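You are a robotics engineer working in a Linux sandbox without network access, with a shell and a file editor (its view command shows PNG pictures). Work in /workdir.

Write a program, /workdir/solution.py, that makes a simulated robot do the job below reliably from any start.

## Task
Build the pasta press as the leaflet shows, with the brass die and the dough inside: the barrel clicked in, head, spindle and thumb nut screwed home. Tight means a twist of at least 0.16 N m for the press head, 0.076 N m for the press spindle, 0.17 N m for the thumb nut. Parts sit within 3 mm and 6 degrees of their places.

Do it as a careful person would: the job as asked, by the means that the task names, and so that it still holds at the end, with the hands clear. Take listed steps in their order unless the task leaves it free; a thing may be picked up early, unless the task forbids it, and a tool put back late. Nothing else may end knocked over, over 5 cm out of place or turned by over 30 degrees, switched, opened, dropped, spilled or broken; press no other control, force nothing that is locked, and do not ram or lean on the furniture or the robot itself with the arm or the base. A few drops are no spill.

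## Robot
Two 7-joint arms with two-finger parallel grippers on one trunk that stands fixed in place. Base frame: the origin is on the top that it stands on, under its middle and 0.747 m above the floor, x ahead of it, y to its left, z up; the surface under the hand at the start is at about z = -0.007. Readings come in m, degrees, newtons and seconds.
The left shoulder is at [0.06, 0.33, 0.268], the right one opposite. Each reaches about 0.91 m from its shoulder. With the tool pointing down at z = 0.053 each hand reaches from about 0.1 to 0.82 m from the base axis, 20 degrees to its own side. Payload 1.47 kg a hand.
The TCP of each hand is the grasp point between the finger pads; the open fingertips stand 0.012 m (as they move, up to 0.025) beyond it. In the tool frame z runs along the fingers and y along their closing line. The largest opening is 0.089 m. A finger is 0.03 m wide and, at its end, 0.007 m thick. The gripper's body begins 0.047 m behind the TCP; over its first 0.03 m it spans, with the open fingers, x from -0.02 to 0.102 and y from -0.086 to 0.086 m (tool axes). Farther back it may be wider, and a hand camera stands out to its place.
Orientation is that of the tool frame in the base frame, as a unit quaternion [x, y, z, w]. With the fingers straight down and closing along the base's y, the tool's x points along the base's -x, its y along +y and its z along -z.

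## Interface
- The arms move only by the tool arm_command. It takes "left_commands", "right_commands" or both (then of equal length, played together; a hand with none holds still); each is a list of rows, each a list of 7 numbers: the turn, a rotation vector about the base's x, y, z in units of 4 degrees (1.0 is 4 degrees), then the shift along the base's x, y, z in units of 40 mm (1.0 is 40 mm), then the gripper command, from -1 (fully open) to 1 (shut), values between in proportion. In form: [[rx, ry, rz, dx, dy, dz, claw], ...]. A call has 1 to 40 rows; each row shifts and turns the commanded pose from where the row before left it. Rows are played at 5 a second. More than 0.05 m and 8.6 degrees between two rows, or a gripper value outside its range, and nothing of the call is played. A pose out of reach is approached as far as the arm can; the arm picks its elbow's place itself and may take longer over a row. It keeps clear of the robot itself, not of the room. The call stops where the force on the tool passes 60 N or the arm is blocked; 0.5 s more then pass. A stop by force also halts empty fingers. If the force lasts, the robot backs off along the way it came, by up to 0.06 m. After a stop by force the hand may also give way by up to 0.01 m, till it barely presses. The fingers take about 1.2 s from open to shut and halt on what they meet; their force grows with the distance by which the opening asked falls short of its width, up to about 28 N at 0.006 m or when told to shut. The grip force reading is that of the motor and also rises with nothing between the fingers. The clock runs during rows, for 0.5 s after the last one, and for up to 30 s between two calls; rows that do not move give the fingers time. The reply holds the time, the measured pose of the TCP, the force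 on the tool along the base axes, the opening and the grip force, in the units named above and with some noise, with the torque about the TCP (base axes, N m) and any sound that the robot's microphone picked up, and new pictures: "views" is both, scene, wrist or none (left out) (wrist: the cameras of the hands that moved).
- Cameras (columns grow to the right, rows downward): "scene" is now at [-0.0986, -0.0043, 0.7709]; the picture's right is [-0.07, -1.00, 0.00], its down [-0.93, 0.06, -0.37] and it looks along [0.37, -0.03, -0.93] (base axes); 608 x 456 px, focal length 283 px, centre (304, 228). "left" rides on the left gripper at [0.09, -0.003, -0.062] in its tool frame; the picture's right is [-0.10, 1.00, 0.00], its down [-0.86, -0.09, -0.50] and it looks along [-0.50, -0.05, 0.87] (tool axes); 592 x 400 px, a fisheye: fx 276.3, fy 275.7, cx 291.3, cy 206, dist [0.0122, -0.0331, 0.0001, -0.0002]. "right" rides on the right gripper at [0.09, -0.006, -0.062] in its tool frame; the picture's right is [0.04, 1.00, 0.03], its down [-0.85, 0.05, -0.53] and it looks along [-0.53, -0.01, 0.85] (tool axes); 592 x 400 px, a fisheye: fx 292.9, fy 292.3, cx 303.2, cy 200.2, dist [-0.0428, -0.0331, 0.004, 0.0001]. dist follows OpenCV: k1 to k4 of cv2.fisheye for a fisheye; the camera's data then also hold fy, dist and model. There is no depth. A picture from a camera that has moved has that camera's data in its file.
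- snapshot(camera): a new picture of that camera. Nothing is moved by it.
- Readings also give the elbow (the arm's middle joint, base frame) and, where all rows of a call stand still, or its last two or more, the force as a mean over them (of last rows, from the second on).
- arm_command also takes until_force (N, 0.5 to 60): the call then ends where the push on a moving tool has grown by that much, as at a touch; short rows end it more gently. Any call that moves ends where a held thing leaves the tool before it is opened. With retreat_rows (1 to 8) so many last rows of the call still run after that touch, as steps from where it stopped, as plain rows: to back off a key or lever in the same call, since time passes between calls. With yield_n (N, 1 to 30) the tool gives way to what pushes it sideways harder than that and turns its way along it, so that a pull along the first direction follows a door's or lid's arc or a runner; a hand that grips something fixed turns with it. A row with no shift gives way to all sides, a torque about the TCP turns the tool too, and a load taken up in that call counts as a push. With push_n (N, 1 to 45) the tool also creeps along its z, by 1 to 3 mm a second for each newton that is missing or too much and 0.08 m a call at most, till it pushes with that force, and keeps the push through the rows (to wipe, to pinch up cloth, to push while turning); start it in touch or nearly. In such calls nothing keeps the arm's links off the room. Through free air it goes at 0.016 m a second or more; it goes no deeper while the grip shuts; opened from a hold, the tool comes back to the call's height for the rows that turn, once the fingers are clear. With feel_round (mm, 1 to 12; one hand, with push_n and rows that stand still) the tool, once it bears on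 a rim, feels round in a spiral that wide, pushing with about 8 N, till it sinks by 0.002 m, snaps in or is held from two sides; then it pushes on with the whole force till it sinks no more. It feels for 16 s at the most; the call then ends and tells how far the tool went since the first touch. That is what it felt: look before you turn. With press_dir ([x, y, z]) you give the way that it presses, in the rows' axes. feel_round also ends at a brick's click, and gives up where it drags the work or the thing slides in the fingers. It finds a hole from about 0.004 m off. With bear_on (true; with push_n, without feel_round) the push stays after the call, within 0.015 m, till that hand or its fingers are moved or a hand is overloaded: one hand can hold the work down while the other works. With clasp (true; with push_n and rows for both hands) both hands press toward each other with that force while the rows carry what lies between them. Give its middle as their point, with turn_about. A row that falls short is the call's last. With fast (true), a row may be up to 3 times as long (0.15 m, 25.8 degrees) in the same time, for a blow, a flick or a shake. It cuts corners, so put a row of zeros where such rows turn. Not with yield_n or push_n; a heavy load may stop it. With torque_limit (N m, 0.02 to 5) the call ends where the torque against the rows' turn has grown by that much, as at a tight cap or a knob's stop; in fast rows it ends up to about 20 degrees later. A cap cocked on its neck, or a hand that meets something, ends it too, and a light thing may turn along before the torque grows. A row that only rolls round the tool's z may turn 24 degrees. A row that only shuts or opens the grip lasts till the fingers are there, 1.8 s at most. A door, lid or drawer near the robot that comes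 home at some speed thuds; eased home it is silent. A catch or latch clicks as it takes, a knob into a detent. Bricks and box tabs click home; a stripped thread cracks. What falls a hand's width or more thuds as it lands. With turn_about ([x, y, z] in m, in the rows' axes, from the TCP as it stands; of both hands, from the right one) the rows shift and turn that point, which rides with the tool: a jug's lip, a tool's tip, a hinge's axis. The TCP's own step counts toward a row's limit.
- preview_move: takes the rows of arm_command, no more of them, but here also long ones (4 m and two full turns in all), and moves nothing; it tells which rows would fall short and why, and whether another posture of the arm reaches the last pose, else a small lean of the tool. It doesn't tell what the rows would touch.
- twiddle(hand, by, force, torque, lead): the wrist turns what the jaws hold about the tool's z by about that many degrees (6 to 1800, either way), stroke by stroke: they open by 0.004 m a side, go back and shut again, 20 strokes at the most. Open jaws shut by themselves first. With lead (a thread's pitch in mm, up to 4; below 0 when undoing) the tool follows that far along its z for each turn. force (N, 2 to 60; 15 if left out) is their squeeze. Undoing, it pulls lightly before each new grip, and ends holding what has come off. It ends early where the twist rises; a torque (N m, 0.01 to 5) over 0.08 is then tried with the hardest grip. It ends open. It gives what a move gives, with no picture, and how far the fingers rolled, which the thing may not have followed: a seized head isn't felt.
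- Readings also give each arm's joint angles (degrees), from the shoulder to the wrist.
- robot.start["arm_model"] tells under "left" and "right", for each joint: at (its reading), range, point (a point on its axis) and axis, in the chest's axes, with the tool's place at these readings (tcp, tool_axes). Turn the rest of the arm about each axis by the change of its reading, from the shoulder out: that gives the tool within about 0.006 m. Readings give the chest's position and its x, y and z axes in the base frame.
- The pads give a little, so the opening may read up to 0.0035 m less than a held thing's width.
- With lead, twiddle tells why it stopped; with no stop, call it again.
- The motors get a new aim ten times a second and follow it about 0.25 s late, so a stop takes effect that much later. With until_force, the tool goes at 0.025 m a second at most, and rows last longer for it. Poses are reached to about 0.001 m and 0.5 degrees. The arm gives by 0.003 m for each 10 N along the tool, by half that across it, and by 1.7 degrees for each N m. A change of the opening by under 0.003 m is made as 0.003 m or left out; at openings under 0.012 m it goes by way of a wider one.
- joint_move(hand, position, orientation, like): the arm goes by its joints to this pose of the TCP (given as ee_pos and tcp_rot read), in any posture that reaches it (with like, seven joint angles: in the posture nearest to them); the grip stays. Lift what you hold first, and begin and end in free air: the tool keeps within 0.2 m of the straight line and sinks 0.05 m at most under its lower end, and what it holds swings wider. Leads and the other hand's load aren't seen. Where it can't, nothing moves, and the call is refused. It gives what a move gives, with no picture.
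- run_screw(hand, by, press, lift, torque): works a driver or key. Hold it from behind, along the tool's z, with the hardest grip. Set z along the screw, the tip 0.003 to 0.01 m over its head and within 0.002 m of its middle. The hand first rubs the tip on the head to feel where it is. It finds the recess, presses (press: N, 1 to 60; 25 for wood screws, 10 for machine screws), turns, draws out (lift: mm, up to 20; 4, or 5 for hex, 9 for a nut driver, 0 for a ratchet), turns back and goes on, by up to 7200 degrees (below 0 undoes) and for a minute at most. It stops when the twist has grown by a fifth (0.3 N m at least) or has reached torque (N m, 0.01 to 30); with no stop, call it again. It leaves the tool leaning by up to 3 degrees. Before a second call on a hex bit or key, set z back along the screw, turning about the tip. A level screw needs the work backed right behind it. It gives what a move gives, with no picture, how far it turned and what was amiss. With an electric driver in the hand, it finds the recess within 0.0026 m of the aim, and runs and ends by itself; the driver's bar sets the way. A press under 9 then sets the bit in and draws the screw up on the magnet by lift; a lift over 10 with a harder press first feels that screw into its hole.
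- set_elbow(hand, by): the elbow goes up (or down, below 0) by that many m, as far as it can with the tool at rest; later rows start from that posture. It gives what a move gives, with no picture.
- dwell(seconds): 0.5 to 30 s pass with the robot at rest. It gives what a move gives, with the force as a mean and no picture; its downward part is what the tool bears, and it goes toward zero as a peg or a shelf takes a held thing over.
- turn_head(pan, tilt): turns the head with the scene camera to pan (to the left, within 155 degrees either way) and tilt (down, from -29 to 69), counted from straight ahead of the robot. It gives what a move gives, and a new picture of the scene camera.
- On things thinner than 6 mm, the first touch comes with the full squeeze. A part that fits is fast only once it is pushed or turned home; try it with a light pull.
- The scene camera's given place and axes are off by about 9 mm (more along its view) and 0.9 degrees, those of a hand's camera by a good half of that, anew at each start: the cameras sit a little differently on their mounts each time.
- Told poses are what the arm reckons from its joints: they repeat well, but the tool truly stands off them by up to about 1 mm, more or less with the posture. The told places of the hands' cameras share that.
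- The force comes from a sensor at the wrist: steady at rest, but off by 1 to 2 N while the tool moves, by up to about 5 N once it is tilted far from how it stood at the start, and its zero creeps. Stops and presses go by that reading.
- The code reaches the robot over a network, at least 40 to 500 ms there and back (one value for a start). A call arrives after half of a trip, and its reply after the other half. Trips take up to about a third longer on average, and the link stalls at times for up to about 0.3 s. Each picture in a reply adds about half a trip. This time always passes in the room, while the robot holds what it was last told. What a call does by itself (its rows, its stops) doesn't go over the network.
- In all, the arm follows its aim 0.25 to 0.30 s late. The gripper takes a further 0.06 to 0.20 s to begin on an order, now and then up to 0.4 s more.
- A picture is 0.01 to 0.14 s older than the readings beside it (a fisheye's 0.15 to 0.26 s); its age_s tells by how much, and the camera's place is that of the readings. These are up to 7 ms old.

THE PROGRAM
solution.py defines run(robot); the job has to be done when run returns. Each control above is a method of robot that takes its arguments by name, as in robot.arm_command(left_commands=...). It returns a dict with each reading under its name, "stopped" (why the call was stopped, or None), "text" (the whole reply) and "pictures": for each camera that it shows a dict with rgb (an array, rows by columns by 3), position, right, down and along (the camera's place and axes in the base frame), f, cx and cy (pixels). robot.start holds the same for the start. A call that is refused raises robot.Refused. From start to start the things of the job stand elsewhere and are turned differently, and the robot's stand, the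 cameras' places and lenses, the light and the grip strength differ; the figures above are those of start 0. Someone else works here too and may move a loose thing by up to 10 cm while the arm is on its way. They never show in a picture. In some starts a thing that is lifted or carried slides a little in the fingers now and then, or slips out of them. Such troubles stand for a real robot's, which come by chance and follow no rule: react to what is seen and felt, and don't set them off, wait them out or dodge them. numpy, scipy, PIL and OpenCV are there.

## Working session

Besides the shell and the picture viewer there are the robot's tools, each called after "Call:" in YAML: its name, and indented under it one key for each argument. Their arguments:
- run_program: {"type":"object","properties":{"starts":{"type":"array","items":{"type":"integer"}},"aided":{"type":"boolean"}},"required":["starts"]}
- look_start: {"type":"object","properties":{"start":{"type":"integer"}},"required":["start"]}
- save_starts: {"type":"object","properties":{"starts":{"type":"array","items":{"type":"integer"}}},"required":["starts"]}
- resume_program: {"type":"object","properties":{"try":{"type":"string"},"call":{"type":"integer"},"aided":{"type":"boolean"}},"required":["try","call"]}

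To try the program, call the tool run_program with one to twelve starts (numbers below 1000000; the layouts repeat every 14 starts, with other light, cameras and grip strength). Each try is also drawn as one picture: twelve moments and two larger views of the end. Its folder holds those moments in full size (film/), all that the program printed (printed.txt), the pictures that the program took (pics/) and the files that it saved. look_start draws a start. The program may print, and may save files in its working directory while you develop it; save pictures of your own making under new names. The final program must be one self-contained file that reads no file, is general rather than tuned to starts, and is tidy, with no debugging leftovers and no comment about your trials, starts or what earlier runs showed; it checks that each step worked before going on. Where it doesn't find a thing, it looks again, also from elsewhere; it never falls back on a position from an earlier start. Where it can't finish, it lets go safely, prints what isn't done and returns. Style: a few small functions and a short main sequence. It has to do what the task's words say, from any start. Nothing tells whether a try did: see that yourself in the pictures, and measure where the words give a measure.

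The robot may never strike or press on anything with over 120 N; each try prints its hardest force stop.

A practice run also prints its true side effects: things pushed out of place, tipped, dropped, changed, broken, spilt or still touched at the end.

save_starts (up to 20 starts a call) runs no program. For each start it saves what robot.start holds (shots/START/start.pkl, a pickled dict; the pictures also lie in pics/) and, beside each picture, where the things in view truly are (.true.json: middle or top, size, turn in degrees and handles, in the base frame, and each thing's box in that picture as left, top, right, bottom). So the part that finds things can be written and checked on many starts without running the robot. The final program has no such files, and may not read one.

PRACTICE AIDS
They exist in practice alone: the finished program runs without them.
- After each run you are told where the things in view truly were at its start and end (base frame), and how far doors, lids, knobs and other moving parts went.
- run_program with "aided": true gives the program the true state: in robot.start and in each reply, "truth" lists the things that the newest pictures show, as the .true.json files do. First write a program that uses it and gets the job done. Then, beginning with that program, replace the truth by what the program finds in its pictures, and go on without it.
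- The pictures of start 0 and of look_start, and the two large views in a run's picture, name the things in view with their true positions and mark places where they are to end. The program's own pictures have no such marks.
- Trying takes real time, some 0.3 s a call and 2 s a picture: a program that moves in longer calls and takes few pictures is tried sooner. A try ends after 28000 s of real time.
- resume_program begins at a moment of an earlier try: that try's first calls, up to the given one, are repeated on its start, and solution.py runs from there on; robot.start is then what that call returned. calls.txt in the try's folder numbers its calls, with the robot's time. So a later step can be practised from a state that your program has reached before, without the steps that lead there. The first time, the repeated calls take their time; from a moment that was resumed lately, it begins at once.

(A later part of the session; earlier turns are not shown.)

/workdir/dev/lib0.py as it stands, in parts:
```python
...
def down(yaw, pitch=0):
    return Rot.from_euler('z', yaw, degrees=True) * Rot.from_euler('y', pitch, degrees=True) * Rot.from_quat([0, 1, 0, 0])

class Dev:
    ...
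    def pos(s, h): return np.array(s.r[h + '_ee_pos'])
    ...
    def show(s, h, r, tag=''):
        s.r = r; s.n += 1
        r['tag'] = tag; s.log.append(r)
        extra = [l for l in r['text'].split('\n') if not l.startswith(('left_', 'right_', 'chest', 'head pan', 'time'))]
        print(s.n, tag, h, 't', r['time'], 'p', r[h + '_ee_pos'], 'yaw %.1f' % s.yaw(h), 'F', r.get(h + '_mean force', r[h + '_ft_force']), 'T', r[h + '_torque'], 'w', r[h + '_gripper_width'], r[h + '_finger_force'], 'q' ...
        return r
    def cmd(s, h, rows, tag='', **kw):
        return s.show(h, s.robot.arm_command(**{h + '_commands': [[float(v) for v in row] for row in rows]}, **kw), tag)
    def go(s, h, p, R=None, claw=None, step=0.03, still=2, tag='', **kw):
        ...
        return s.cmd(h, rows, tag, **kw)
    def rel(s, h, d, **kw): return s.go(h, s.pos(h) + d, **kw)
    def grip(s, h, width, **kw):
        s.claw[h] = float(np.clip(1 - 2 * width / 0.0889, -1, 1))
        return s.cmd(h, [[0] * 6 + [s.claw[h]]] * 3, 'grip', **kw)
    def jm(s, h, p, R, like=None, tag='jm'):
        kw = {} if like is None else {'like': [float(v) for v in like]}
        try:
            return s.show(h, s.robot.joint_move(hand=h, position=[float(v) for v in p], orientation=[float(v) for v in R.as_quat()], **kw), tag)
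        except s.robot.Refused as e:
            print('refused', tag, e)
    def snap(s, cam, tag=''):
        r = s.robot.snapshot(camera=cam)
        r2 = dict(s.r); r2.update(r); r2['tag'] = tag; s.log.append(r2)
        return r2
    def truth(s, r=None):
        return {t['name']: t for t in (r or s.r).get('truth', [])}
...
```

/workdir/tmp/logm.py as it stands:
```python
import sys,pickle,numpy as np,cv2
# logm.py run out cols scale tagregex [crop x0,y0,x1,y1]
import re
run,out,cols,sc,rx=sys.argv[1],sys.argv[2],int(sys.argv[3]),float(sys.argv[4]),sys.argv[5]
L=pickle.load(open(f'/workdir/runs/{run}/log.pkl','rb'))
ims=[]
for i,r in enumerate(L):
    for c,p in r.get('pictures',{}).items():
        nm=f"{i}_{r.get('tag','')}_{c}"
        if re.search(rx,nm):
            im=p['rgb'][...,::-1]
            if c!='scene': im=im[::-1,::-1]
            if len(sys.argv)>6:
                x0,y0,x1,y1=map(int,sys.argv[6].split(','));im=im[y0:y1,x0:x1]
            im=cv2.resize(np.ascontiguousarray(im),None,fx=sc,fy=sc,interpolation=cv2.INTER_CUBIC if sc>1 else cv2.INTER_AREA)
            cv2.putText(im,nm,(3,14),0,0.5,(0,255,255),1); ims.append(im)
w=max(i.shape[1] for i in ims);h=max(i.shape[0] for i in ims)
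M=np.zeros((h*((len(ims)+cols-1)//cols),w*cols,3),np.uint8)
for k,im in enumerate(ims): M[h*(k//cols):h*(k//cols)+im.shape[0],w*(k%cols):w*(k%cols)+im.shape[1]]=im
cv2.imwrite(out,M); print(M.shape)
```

View /workdir/tmp/a.png

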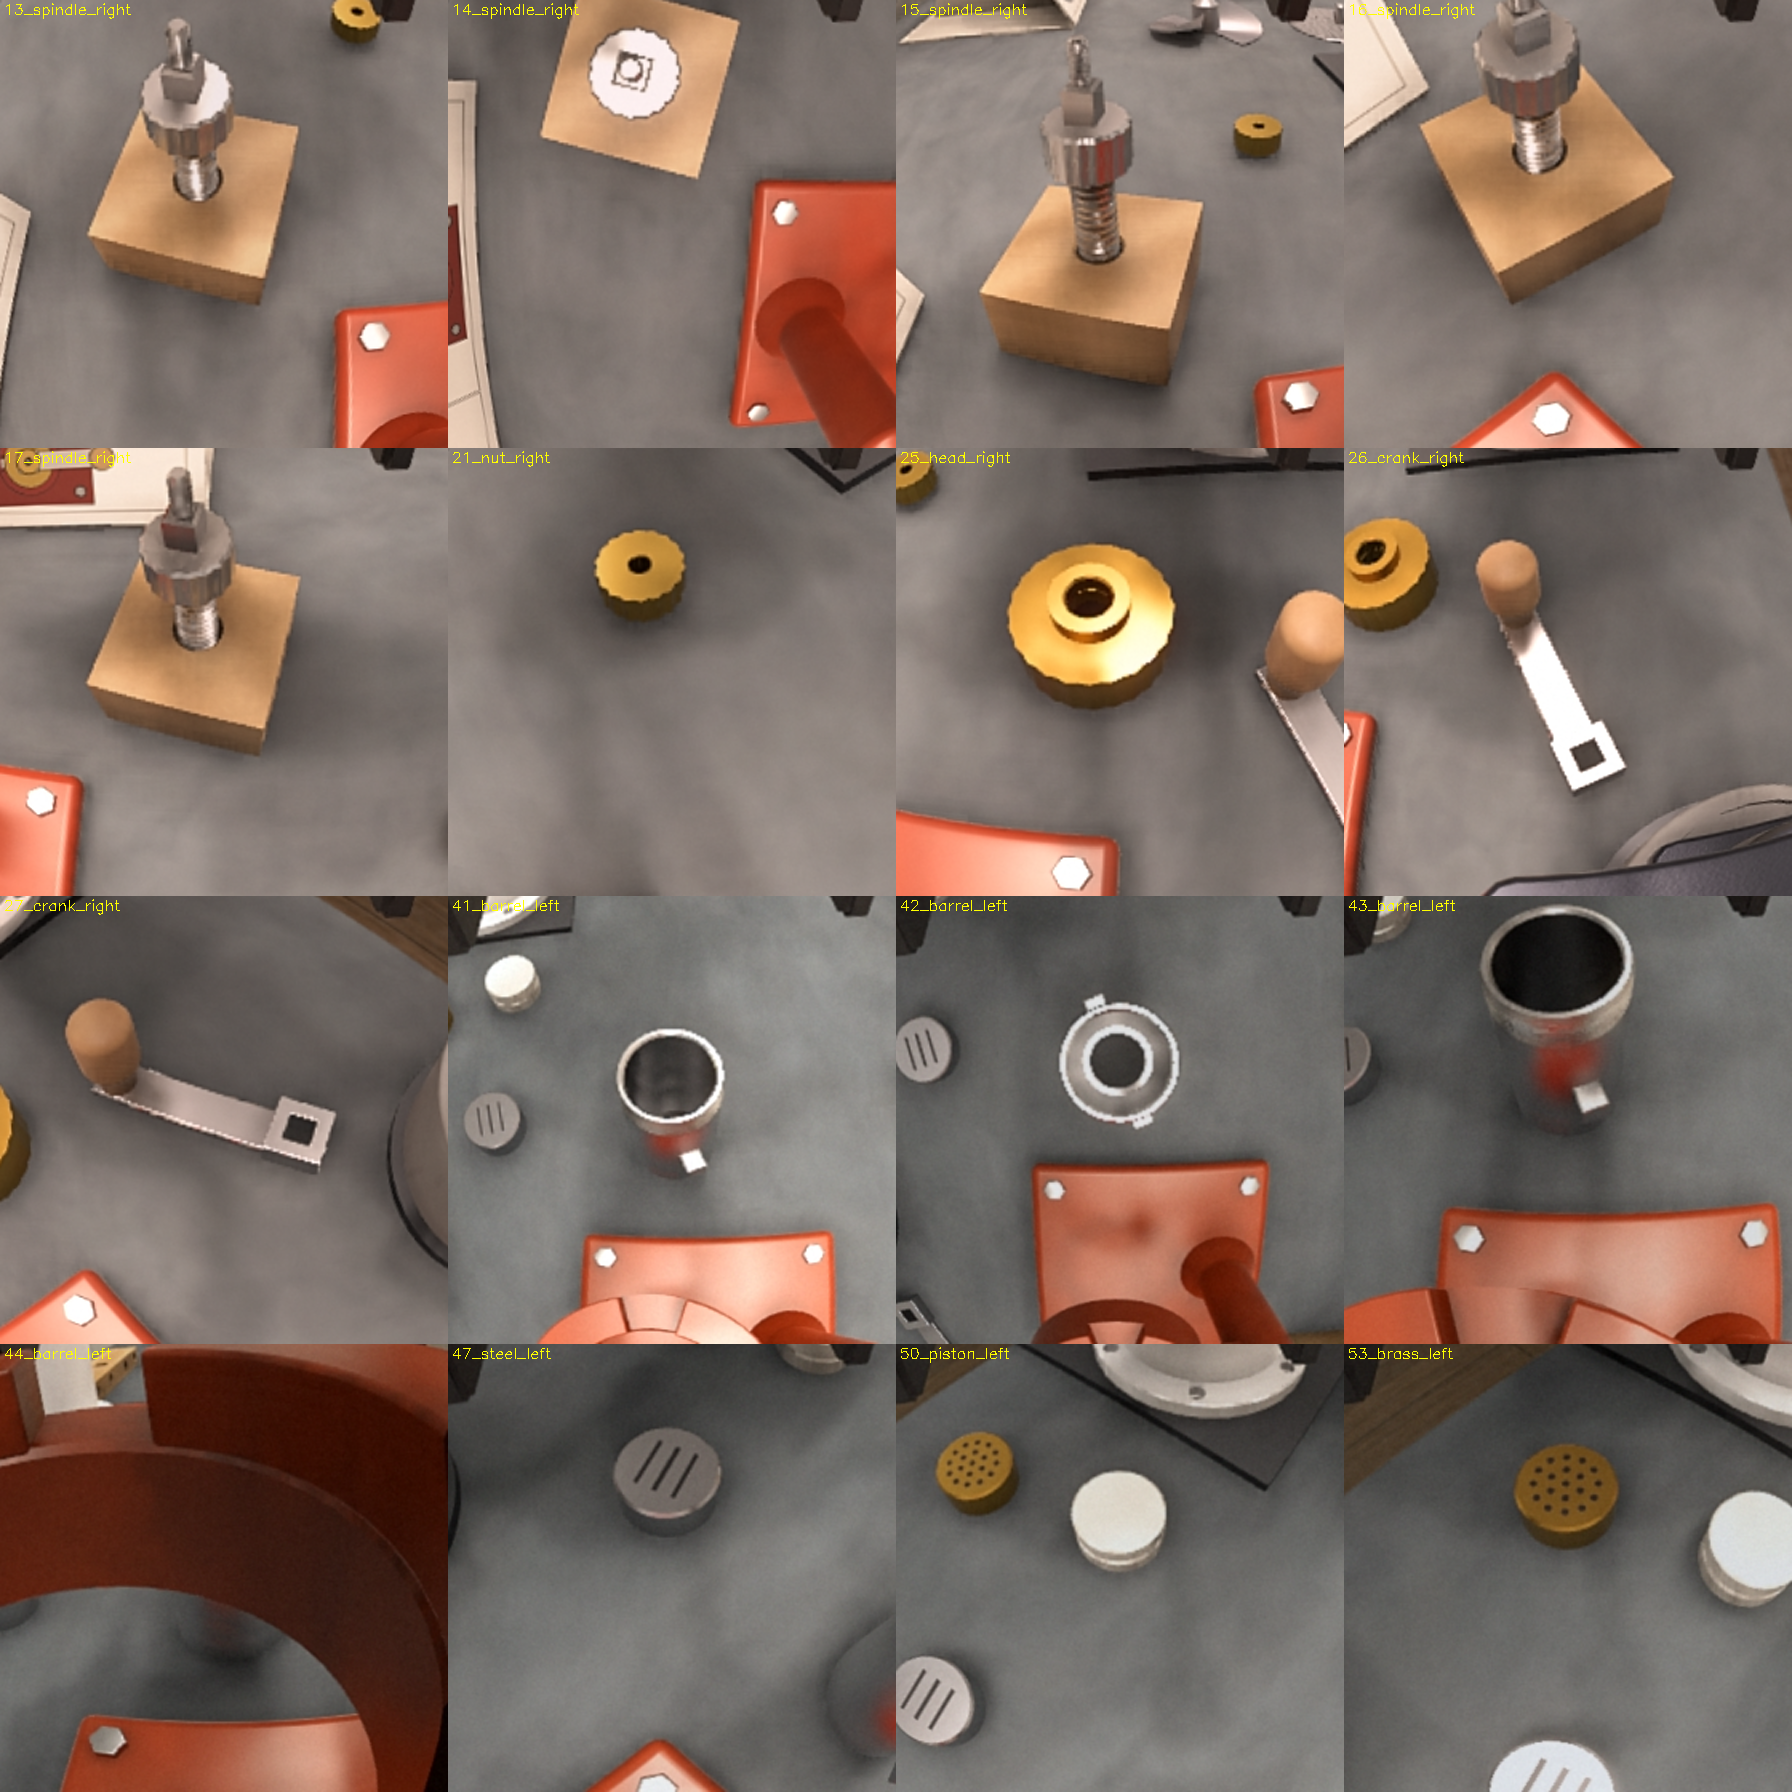

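```bash
cd /workdir; cat > dev/geo.py <<'EOF'
import numpy as np, cv2, pickle
from scipy.spatial.transform import Rotation as Rot
from scipy.optimize import least_squares
np.set_printoptions(precision=4, suppress=True, linewidth=200)
class Cam:
    def __init__(s,p,fix=np.zeros(6)):
        s.p=p; R=Rot.from_matrix(np.array([p['right'],p['down'],p['along']]).T).as_matrix()
        s.R=R@Rot.from_rotvec(fix[3:6]).as_matrix(); s.t=p['position']+R@fix[:3]; s.rgb=p['rgb']
        s.fs=1+(fix[6] if len(fix)>6 else 0)
    def proj(s,X):
        c=(np.asarray(X)-s.t)@s.R; p=s.p
        if 'dist' not in p: return np.stack([p['f']*c[...,0]/c[...,2]+p['cx'],p['f']*c[...,1]/c[...,2]+p['cy']],-1)-0.5
        r=np.hypot(c[...,0],c[...,1])+1e-12; th=np.arctan2(r,c[...,2]); k=p['dist']
        d=s.fs*th*(1+k[0]*th**2+k[1]*th**4+k[2]*th**6+k[3]*th**8)/r
        return np.stack([p['f']*d*c[...,0]+p['cx'],p['fy']*d*c[...,1]+p['cy']],-1)-0.5
    def ray(s,uv):
        p=s.p;K=np.array([[p['f'],0,p['cx']-.5],[0,p['fy'],p['cy']-.5],[0,0,1]])
        n=cv2.fisheye.undistortPoints(np.array(uv,float).reshape(-1,1,2),K,np.array(p['dist'])).reshape(-1,2)
        d=np.c_[n,np.ones(len(n))]@s.R.T; return d/np.linalg.norm(d,axis=1)[:,None]
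    def at(s,uv,z):
        d=s.ray(uv); return s.t+d*((z-s.t[2])/d[:,2])[:,None]
    def plane(s,c,ex,ey,half,res):
        g=np.arange(-half,half+res/2,res); U,V=np.meshgrid(g,-g)
        uv=s.proj(np.array(c)+U[...,None]*np.array(ex)+V[...,None]*np.array(ey)).astype(np.float32)
        return cv2.remap(s.rgb,uv[...,0],uv[...,1],cv2.INTER_CUBIC)
def grid(im,half,res,step):
    im=im[...,::-1].copy(); n=im.shape[0]; o=im.copy()
    for v in np.arange(-np.floor(half/step)*step,half+1e-9,step):
        k=int(round((v+half)/res)); cv2.line(o,(k,0),(k,n),(255,255,0),1); cv2.line(o,(0,k),(n,k),(255,255,0),1)
    im=cv2.addWeighted(im,.7,o,.3,0)
    for v in np.arange(-np.floor(half/step)*step,half+1e-9,step):
        k=int(round((v+half)/res))
        cv2.putText(im,'%d'%round(v*1000),(k-8,12),0,.4,(0,255,255),1); cv2.putText(im,'%d'%round(-v*1000),(2,k+4),0,.4,(0,255,255),1)
    return im
def tile(ims,cols,out='/workdir/tmp/a.png'):
    w=max(i.shape[1] for i in ims);h=max(i.shape[0] for i in ims)
    M=np.zeros((h*((len(ims)+cols-1)//cols),w*cols,3),np.uint8)
    for k,im in enumerate(ims): M[h*(k//cols):h*(k//cols)+im.shape[0],w*(k%cols):w*(k%cols)+im.shape[1]]=im if im.ndim==3 else im[...,None]
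    cv2.imwrite(out,M)
EOF
cat > dev/ba.py <<'EOF'
from geo import *
L=pickle.load(open('/workdir/runs/004_start8/log.pkl','rb'))
B=Cam(L[11]['pictures']['right']).at([(591-(838-592),399-(1401-1200)),(591-(947-592),399-(1404-1200)),(591-(838-592),399-(1502-1200)),(591-(945-592),399-(1503-1200))],0.008)
print(B)
def blob(cam,X):
    res=.0005;h=.016
    im=cam.plane(X,[1,0,0],[0,1,0],h,res).astype(float)
    sat=1-im.min(2)/(im.max(2)+1)
    m=(sat<.25).astype(np.uint8)
    n,lab,st,ce=cv2.connectedComponentsWithStats(m)
    for i in range(1,n):
        if 200<st[i,4]<900 and st[i,0]>0 and st[i,1]>0 and st[i,0]+st[i,2]<len(m) and st[i,1]+st[i,3]<len(m):
            return cam.proj(X+[ce[i,0]*res-h,h-ce[i,1]*res,0]),st[i,4]
out={}
for h in ('right','left'):
    fix=np.zeros(6);P=B.copy()
    for it in range(2):
        obs=[]
        for i,r in enumerate(L):
            if h in r.get('pictures',{}):
                cam=Cam(r['pictures'][h],fix)
                for j in range(4):
                    d=P[j]-cam.t
                    if -d[2]/np.linalg.norm(d)<.7: continue
                    o=blob(cam,P[j])
                    if o: obs.append((i,j,o[0],o[1]))
        def f(x): return np.concatenate([Cam(L[i]['pictures'][h],x[:6]).proj(x[6:].reshape(4,3)[j])-uv for i,j,uv,_ in obs])
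        r=least_squares(f,np.r_[fix,P.ravel()],loss='cauchy',f_scale=.5,x_scale=.001)
        fix=r.x[:6];P=r.x[6:].reshape(4,3)
    print(h,len(obs),fix,np.median(abs(r.fun)),np.percentile(abs(r.fun),90),np.median([o[3] for o in obs]));print(P)
    print(np.linalg.norm(P[:,None]-P,axis=2)[0]); out[h]=fix,P
pickle.dump(out,open('/workdir/tmp/cal8.pkl','wb'))
EOF
cd dev; python3 ba.py
```

```text
[[ 0.2691 -0.1031  0.008 ]
 [ 0.1557 -0.0908  0.008 ]
 [ 0.276   0.0022  0.008 ]
 [ 0.1669  0.012   0.008 ]]
right 40 [-0.0012 -0.0014  0.0015  0.0032 -0.0037  0.0034] 0.11853409119630953 0.3011013196759081 334.5
[[ 0.2594 -0.1044  0.0096]
 [ 0.1516 -0.0921  0.0088]
 [ 0.2719  0.0037  0.0085]
 [ 0.1641  0.0159  0.009 ]]
[0.     0.1085 0.1088 0.1534]
left 38 [-0.0027 -0.0034 -0.0052 -0.0035 -0.0018 -0.0023] 0.15225537535360445 0.5386874728961999 336.5
[[ 0.2597 -0.1028  0.0096]
 [ 0.1526 -0.091   0.0101]
 [ 0.2718  0.005   0.0097]
 [ 0.1646  0.017   0.0096]]
[0.     0.1078 0.1085 0.153 ]
```

```bash
cd /workdir/dev; cat > m1.py <<'EOF'
from geo import *
L=pickle.load(open('/workdir/runs/004_start8/log.pkl','rb'))
cal=pickle.load(open('/workdir/tmp/cal8.pkl','rb'))
def cam(i):
    h=list(L[i]['pictures'])[0]; return Cam(L[i]['pictures'][h],cal[h][0])
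P=cal['right'][1]; C=P.mean(0); ex=(P[0]+P[2]-P[1]-P[3]);ex[2]=0;ex/=np.linalg.norm(ex); ez=np.array([0,0,1.]);ey=np.cross(ez,ex)
from scipy.ndimage import map_coordinates as mc, gaussian_filter
def circ_score(cams,c,r,z):
    a=np.linspace(0,2*np.pi,90,endpoint=False);n=np.c_[np.cos(a),np.sin(a),0*a];s=0
    for k in cams:
        X=np.r_[c[:2],z]+r*n; u=k.proj(X); t=k.proj(X+1e-4*np.cross(ez,n))-u; t/=np.linalg.norm(t,axis=1)[:,None]; m=t[:,::-1]*[1,-1]
        if not hasattr(k,'g'): k.g=np.sqrt(k.rgb.astype(np.float32))
        f=lambda q: cv2.remap(k.g,q[None].astype(np.float32),None,cv2.INTER_CUBIC)[0]
        s+=np.sqrt(np.linalg.norm(f(u+.7*m)-f(u-.7*m),axis=1)).mean()
    return s/len(cams)
from scipy.optimize import minimize
def findcirc(cams,c,rs,zs,top=6):
    S=np.array([[circ_score(cams,c,r,z) for r in rs] for z in zs])
    from scipy.ndimage import maximum_filter
    pk=np.argwhere(S==maximum_filter(S,3)); pk=pk[np.argsort(-S[pk[:,0],pk[:,1]])][:top]
    for i,j in pk:
        x0=np.r_[c[:2],rs[j],zs[i]]*1000
        r=minimize(lambda x:-circ_score(cams,x[:2]/1000,x[2]/1000,x[3]/1000),x0,method='Nelder-Mead',options=dict(initial_simplex=x0+np.r_[[np.zeros(4)],.5*np.eye(4)],xatol=.01))
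        print('  x,y,r,z',r.x.round(2),'score %.3f'%-r.fun)
if __name__=='__main__':
    print(C,ex)
    ims=[grid(cam(i).plane([C[0],C[1],z],ex,ey,.09,.0003),.09,.0003,.01) for i,z in ((8,.13),(11,.13),(3,.13),(8,.005),(11,.005))]
    ims.append(grid(cam(10).plane([C[0],C[1],.08],ex,ez,.09,.0003),.09,.0003,.01))
    tile(ims,3)
    print('head');findcirc([cam(i) for i in (24,25,11,2,5,8)],(0.141,-0.179),np.arange(.005,.03,.001),np.arange(-.008,.03,.001))
    print('nut');findcirc([cam(i) for i in (20,21,11,1,5,8,6)],(0.229,-0.271),np.arange(.002,.016,.001),np.arange(-.008,.02,.001),3)
    print('spindle');findcirc([cam(i) for i in (13,14,15,16,17)],(0.318,-0.166),np.arange(.002,.016,.001),np.arange(.02,.11,.001),8)
    print('barrel');findcirc([cam(i) for i in (41,42,43,38,36,31)],(0.206,0.084),np.arange(.012,.026,.001),np.arange(-.01,.09,.001),8)
    print('brass');findcirc([cam(i) for i in (53,52,50,49,46)],(0.032,0.186),np.arange(.012,.022,.001),np.arange(-.01,.02,.001),3)
    print('piston');findcirc([cam(i) for i in (53,52,50,49,46,38)],(0.1,0.208),np.arange(.012,.022,.001),np.arange(-.01,.02,.001),3)
    print('ring');findcirc([cam(i) for i in (1,2,3,5,6,8,9,11)],C-.023*ex,np.arange(.02,.04,.001),np.arange(.1,.15,.001),8)
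EOF
python3 m1.py
```

```text
[ 0.2117 -0.0442  0.009 ] [ 0.9936 -0.1127  0.    ]
head
  x,y,r,z [ 141.   -178.69    7.75   23.76] score 3.182
  x,y,r,z [ 141.03 -179.2    28.23   16.05] score 2.489
  x,y,r,z [ 140.8  -179.01   12.41   14.67] score 2.105
  x,y,r,z [ 142.06 -176.94   10.82   21.13] score 2.129
  x,y,r,z [ 141.23 -178.07    4.16    5.09] score 1.637
  x,y,r,z [ 141.05 -178.61   13.64   23.99] score 1.603
nut
  x,y,r,z [ 228.48 -270.11    2.98   11.03] score 3.385
  x,y,r,z [ 228.34 -270.39   13.44   10.64] score 2.337
  x,y,r,z [ 230.88 -265.04    8.21   10.93] score 1.756
spindle
  x,y,r,z [ 317.58 -166.      8.68   28.12] score 1.565
  x,y,r,z [ 318.25 -166.18    1.25   25.48] score 1.534
  x,y,r,z [ 316.99 -166.66    0.99   39.02] score 1.475
  x,y,r,z [ 317.51 -166.13   12.75   76.7 ] score 1.421
  x,y,r,z [ 318.75 -166.34    1.41   23.27] score 1.405
  x,y,r,z [ 318.3  -166.65    1.14   19.92] score 1.492
  x,y,r,z [ 318.33 -165.89    1.24   36.28] score 1.351
  x,y,r,z [ 317.94 -165.8     3.2    90.22] score 1.293
barrel
  x,y,r,z [206.73  84.    19.2   82.38] score 2.626
  x,y,r,z [206.55  84.14  22.11  83.67] score 2.107
  x,y,r,z [206.26  83.97  22.83  77.3 ] score 1.589
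  x,y,r,z [206.46  84.1   23.48  74.6 ] score 1.576
  x,y,r,z [206.52  83.94  21.83  68.2 ] score 1.350
  x,y,r,z [205.78  84.39  11.72  57.34] score 1.199
  x,y,r,z [206.08  84.4   13.96  13.08] score 1.140
  x,y,r,z [206.29  84.31  15.05  -0.35] score 1.133
brass
  x,y,r,z [ 33.24 185.14  18.64  11.4 ] score 1.582
  x,y,r,z [ 33.2  185.31  18.51  -2.51] score 1.158
  x,y,r,z [ 32.17 184.59  16.26   6.32] score 1.106
piston
  x,y,r,z [101.14 206.98  18.71  16.21] score 2.274
  x,y,r,z [100.96 207.31  18.78  -2.61] score 1.009
  x,y,r,z [100.04 208.72  15.1  -10.42] score 0.786
ring
  x,y,r,z [190.82 -41.56  23.98 124.46] score 1.724
  x,y,r,z [190.75 -41.52  35.21 124.63] score 1.398
  x,y,r,z [189.54 -41.78  24.96 114.67] score 1.067
  x,y,r,z [189.02 -41.65  24.23 116.67] score 1.023
  x,y,r,z [190.71 -41.76  23.62  99.8 ] score 1.411
  x,y,r,z [189.4  -41.57  35.91 117.93] score 0.902
  x,y,r,z [190.81 -41.54  23.98 124.45] score 1.723
  x,y,r,z [189.37 -41.86  19.78 136.43] score 0.844
```

View /workdir/tmp/a.png

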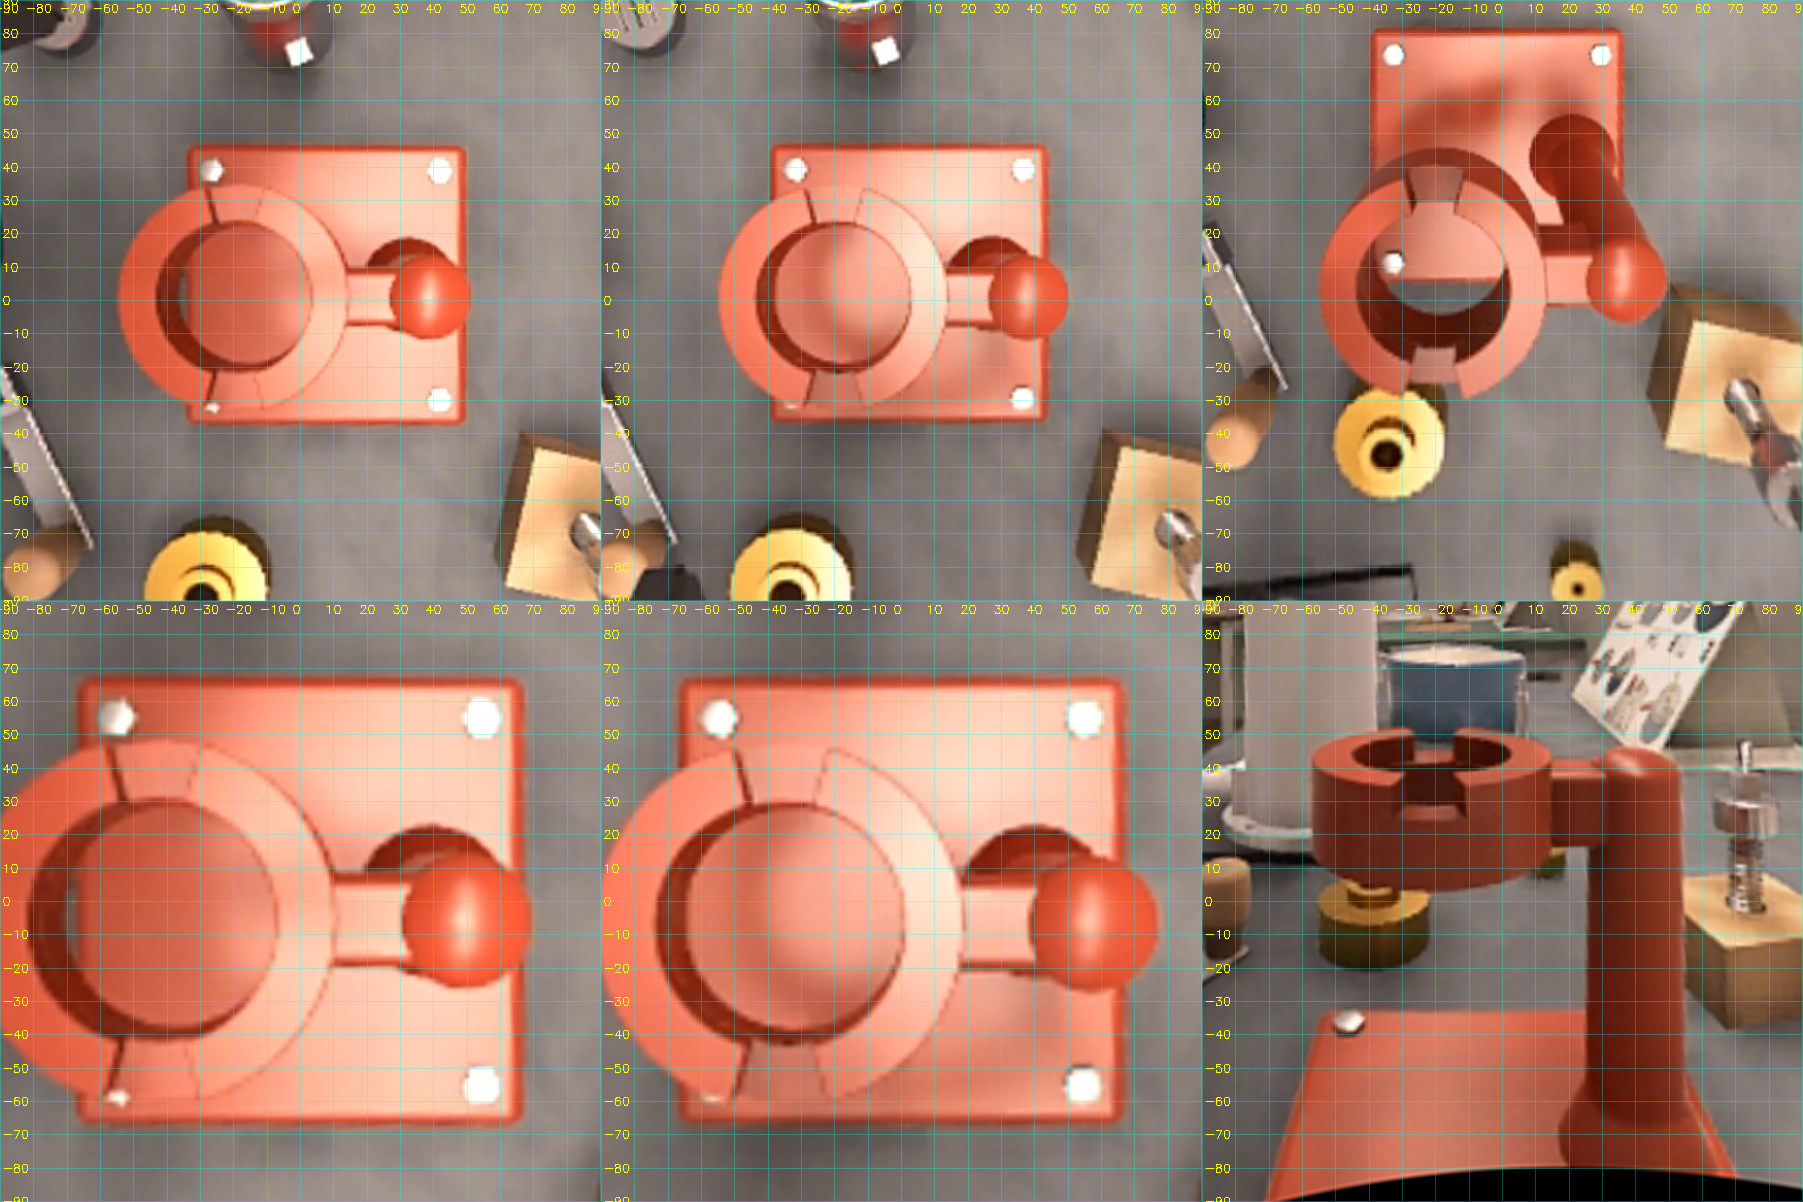

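```bash
cd /workdir/dev; cat > m2.py <<'EOF'
from m1 import *
S=1.044; z0=-0.0055
def side(i,xy,zc,half=.05,res=.00017):
    k=cam(i); d=np.r_[np.array(xy)-k.t[:2],0]; d/=np.linalg.norm(d); e=np.cross(d,ez)
    return grid(k.plane(np.r_[xy,z0+zc*S],e*S,ez*S,half,res),half,res,.005)
def top(i,xy,zc,yaw,half=.05,res=.00017):
    a=np.radians(yaw);e=np.array([np.cos(a),np.sin(a),0])
    return grid(cam(i).plane(np.r_[xy,z0+zc*S],e*S,np.cross(ez,e)*S,half,res),half,res,.005)
tile([side(15,(.3176,-.166),.06),top(15,(.3176,-.166),.090,-109,.025,.000085),top(14,(.3176,-.166),.090,-109,.025,.000085),top(26,(.06,-.117),.010,-70),top(27,(.06,-.117),.010,-70),top(42,(.2065,.084),.04,-74),top(43,(.2065,.084),.04,-74),side(7,(.2065,.0835),.04),side(7,(.141,-.179),.02)],3)
EOF
python3 m2.py
```

```text
(no output)
```

View /workdir/tmp/a.png

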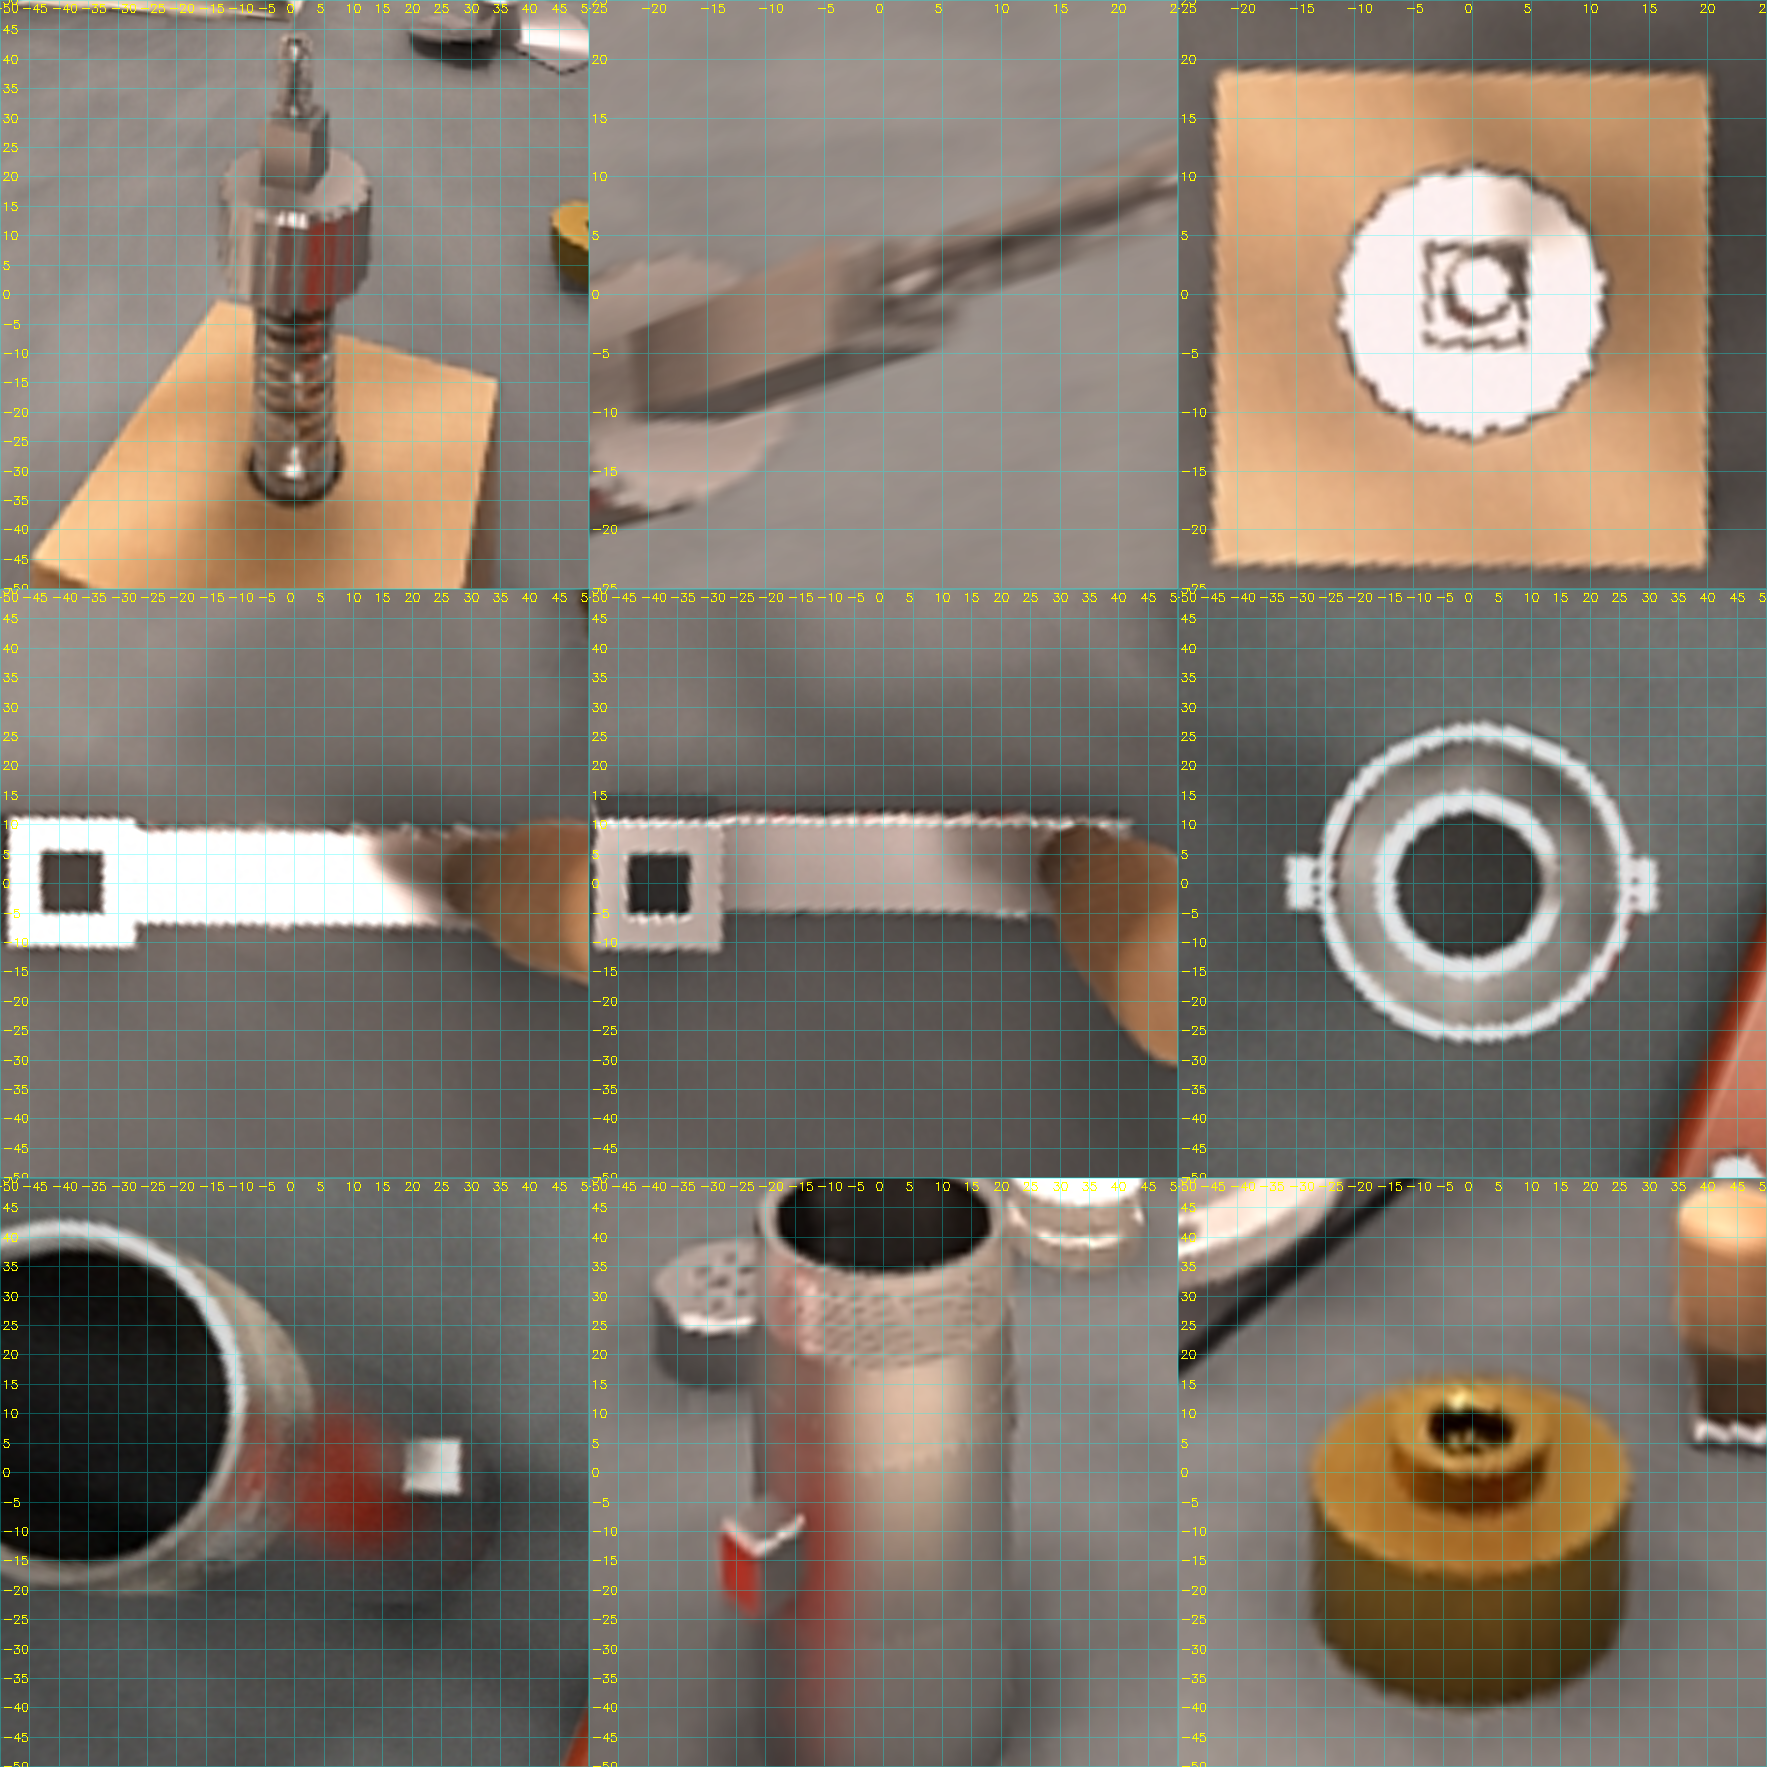

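```bash
cd /workdir
python3 - <<'EOF'
import re
s=open('/workdir/dev/lib0.py').read()
s=s.replace("np.set_printoptions(precision=4, suppress=True, linewidth=200)","np.set_printoptions(precision=4, suppress=True, linewidth=200)\nimport builtins\ndef print(*a):\n    with open('dbg.txt','a') as f: builtins.print(*a,file=f)")
s=s.replace("'head pan', 'time'))]","'head pan', 'time', h + ' joints allow'))]")
s=s.replace("'q', r[h + '_joint angles'], extra","'q', ' '.join('%d' % v for v in r[h + '_joint angles']), extra or ''")
s=s.replace("    def rel(s","""    def fine(s, h, p, R=None, **kw):
        s.go(h, p, R)
        return s.go(h, p, R, **kw)
    def tr(s, name, cam='scene'):
        t = s.truth(s.snap(cam)).get(name)
        print('   TRUE', name, t and (t['centre'], t['yaw'], t['tilt'], t['foot_top_z']))
        return t
    def rel(s""")
open('/workdir/dev/lib0.py','w').write(s)
EOF
cat > dev/e2.py <<'EOF'
S=1.044; Z=-0.0055
def tip(w): return 0.055*np.sqrt(1-((w/2-0.009)/0.055)**2)-0.030
def main(d):
    d.go('right', (0.3, -0.5, 0.4))
    h = 'left'
    d.go(h, (0.29, 0.2, 0.2), down(45))
    for w in (0.089, 0.04):
        d.go(h, (0.29, 0.2, 0.04), down(45))
        d.grip(h, w)
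        d.rel(h, (0, 0, -0.04), step=0.002, until_force=3, tag='table')
        d.rel(h, (0, 0, 0), tag='rest')
    d.go(h, (0.29, 0.2, 0.2), down(45))
    d.go(h, (0.2065, 0.084, 0.2), down(16), claw=-0.6)
    d.fine(h, (0.2065, 0.084, Z+0.06*S+tip(0.045)), down(16), views='wrist', tag='pre')
    d.grip(h, 0, views='wrist')
    d.rel(h, (0, 0, 0.16), views='wrist', tag='held')
    R = down(-6.5)
    d.fine(h, (0.1913, -0.0406, d.pos(h)[2]-0.02), R, views='wrist', tag='over')
    d.rel(h, (0, 0, -0.07), step=0.003, until_force=4, views='wrist', tag='touch')
    d.tr('press barrel', h)
    for f in (10, 20, 30, 42):
        d.cmd(h, [[0]*6+[1]]*10, push_n=f, tag='push')
        d.tr('press barrel', h)
    d.grip(h, 0.07)
    d.rel(h, (0, 0, 0.08), views='wrist', tag='done')
    d.tr('press barrel', h)
    d.rel(h, (0, 0.1, 0.04))
    d.jm(h, (0.032, 0.186, 0.06), down(135))
    print(d.robot.preview_move(left_commands=[[0,0,0,0,0,-0.8,-0.6]])['text'])
    d.snap('scene')
EOF
cat dev/lib0.py dev/e2.py > solution.py
```

```text
(no output)
```

Call:
run_program:
  starts: [8]
  aided: true

```text
start 8: the program ran to its end; ended at 75 s after 35 calls; force stops 1, the hardest at 78 N; side effects: none; picture: runs/006_start8/film.png
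truly, at the start (base frame, m): brass die middle [0.032, 0.186, 0.003], turned -112.0 degrees; pasta dough middle [0.378, 0.098, 0.012], turned -89.0 degrees; press piston middle [0.1, 0.208, 0.005], turned -108.0 degrees; press crank middle [0.06, -0.117, 0.018], turned -70.0 degrees; press barrel middle [0.206, 0.084, 0.039], turned -74.0 degrees; press head middle [0.141, -0.179, 0.009], turned -108.0 degrees; press spindle middle [0.318, -0.166, 0.052], turned -109.0 degrees; thumb nut middle [0.229, -0.271, 0.002], turned -110.0 degrees; pasta press leaflet middle [0.513, 0.024, 0.127], turned -97.0 degrees; spindle block middle [0.318, -0.166, 0.011], turned -109.0 degrees; dowel middle [0.316, 0.392, 0.016], turned 173.0 degrees; dowel middle [0.271, 0.397, 0.016], turned 173.0 degrees; dowel middle [0.226, 0.402, 0.016], turned 173.0 degrees; dowel rest middle [0.247, 0.4, 0.005], turned -97.0 degrees; dowel middle [0.181, 0.407, 0.016], turned 173.0 degrees
truly, at the end (base frame, m): brass die middle [0.032, 0.186, 0.003], turned -112.0 degrees; pasta dough middle [0.378, 0.098, 0.012], turned -89.0 degrees; press piston middle [0.1, 0.208, 0.005], turned -108.0 degrees; press crank middle [0.06, -0.117, 0.018], turned -70.0 degrees; press barrel middle [0.214, 0.109, 0.017], turned -127.0 degrees; press head middle [0.141, -0.179, 0.009], turned -108.0 degrees; press spindle middle [0.318, -0.166, 0.052], turned -109.0 degrees; thumb nut middle [0.229, -0.271, 0.002], turned -110.0 degrees; steel die middle [0.097, 0.1, 0.003], turned -77.0 degrees; spindle block middle [0.318, -0.166, 0.011], turned -109.0 degrees; pasta press leaflet middle [0.513, 0.024, 0.127], turned -97.0 degrees; mill paddle middle [0.212, -0.482, 0.042], turned -67.0 degrees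; food mill leaflet middle [0.404, -0.73, 0.127], turned -97.0 degrees; sieve disk middle [0.071, -0.481, 0.006], turned -97.0 degrees; blue crock middle [0.129, -0.679, 0.04], turned -97.0 degrees
```

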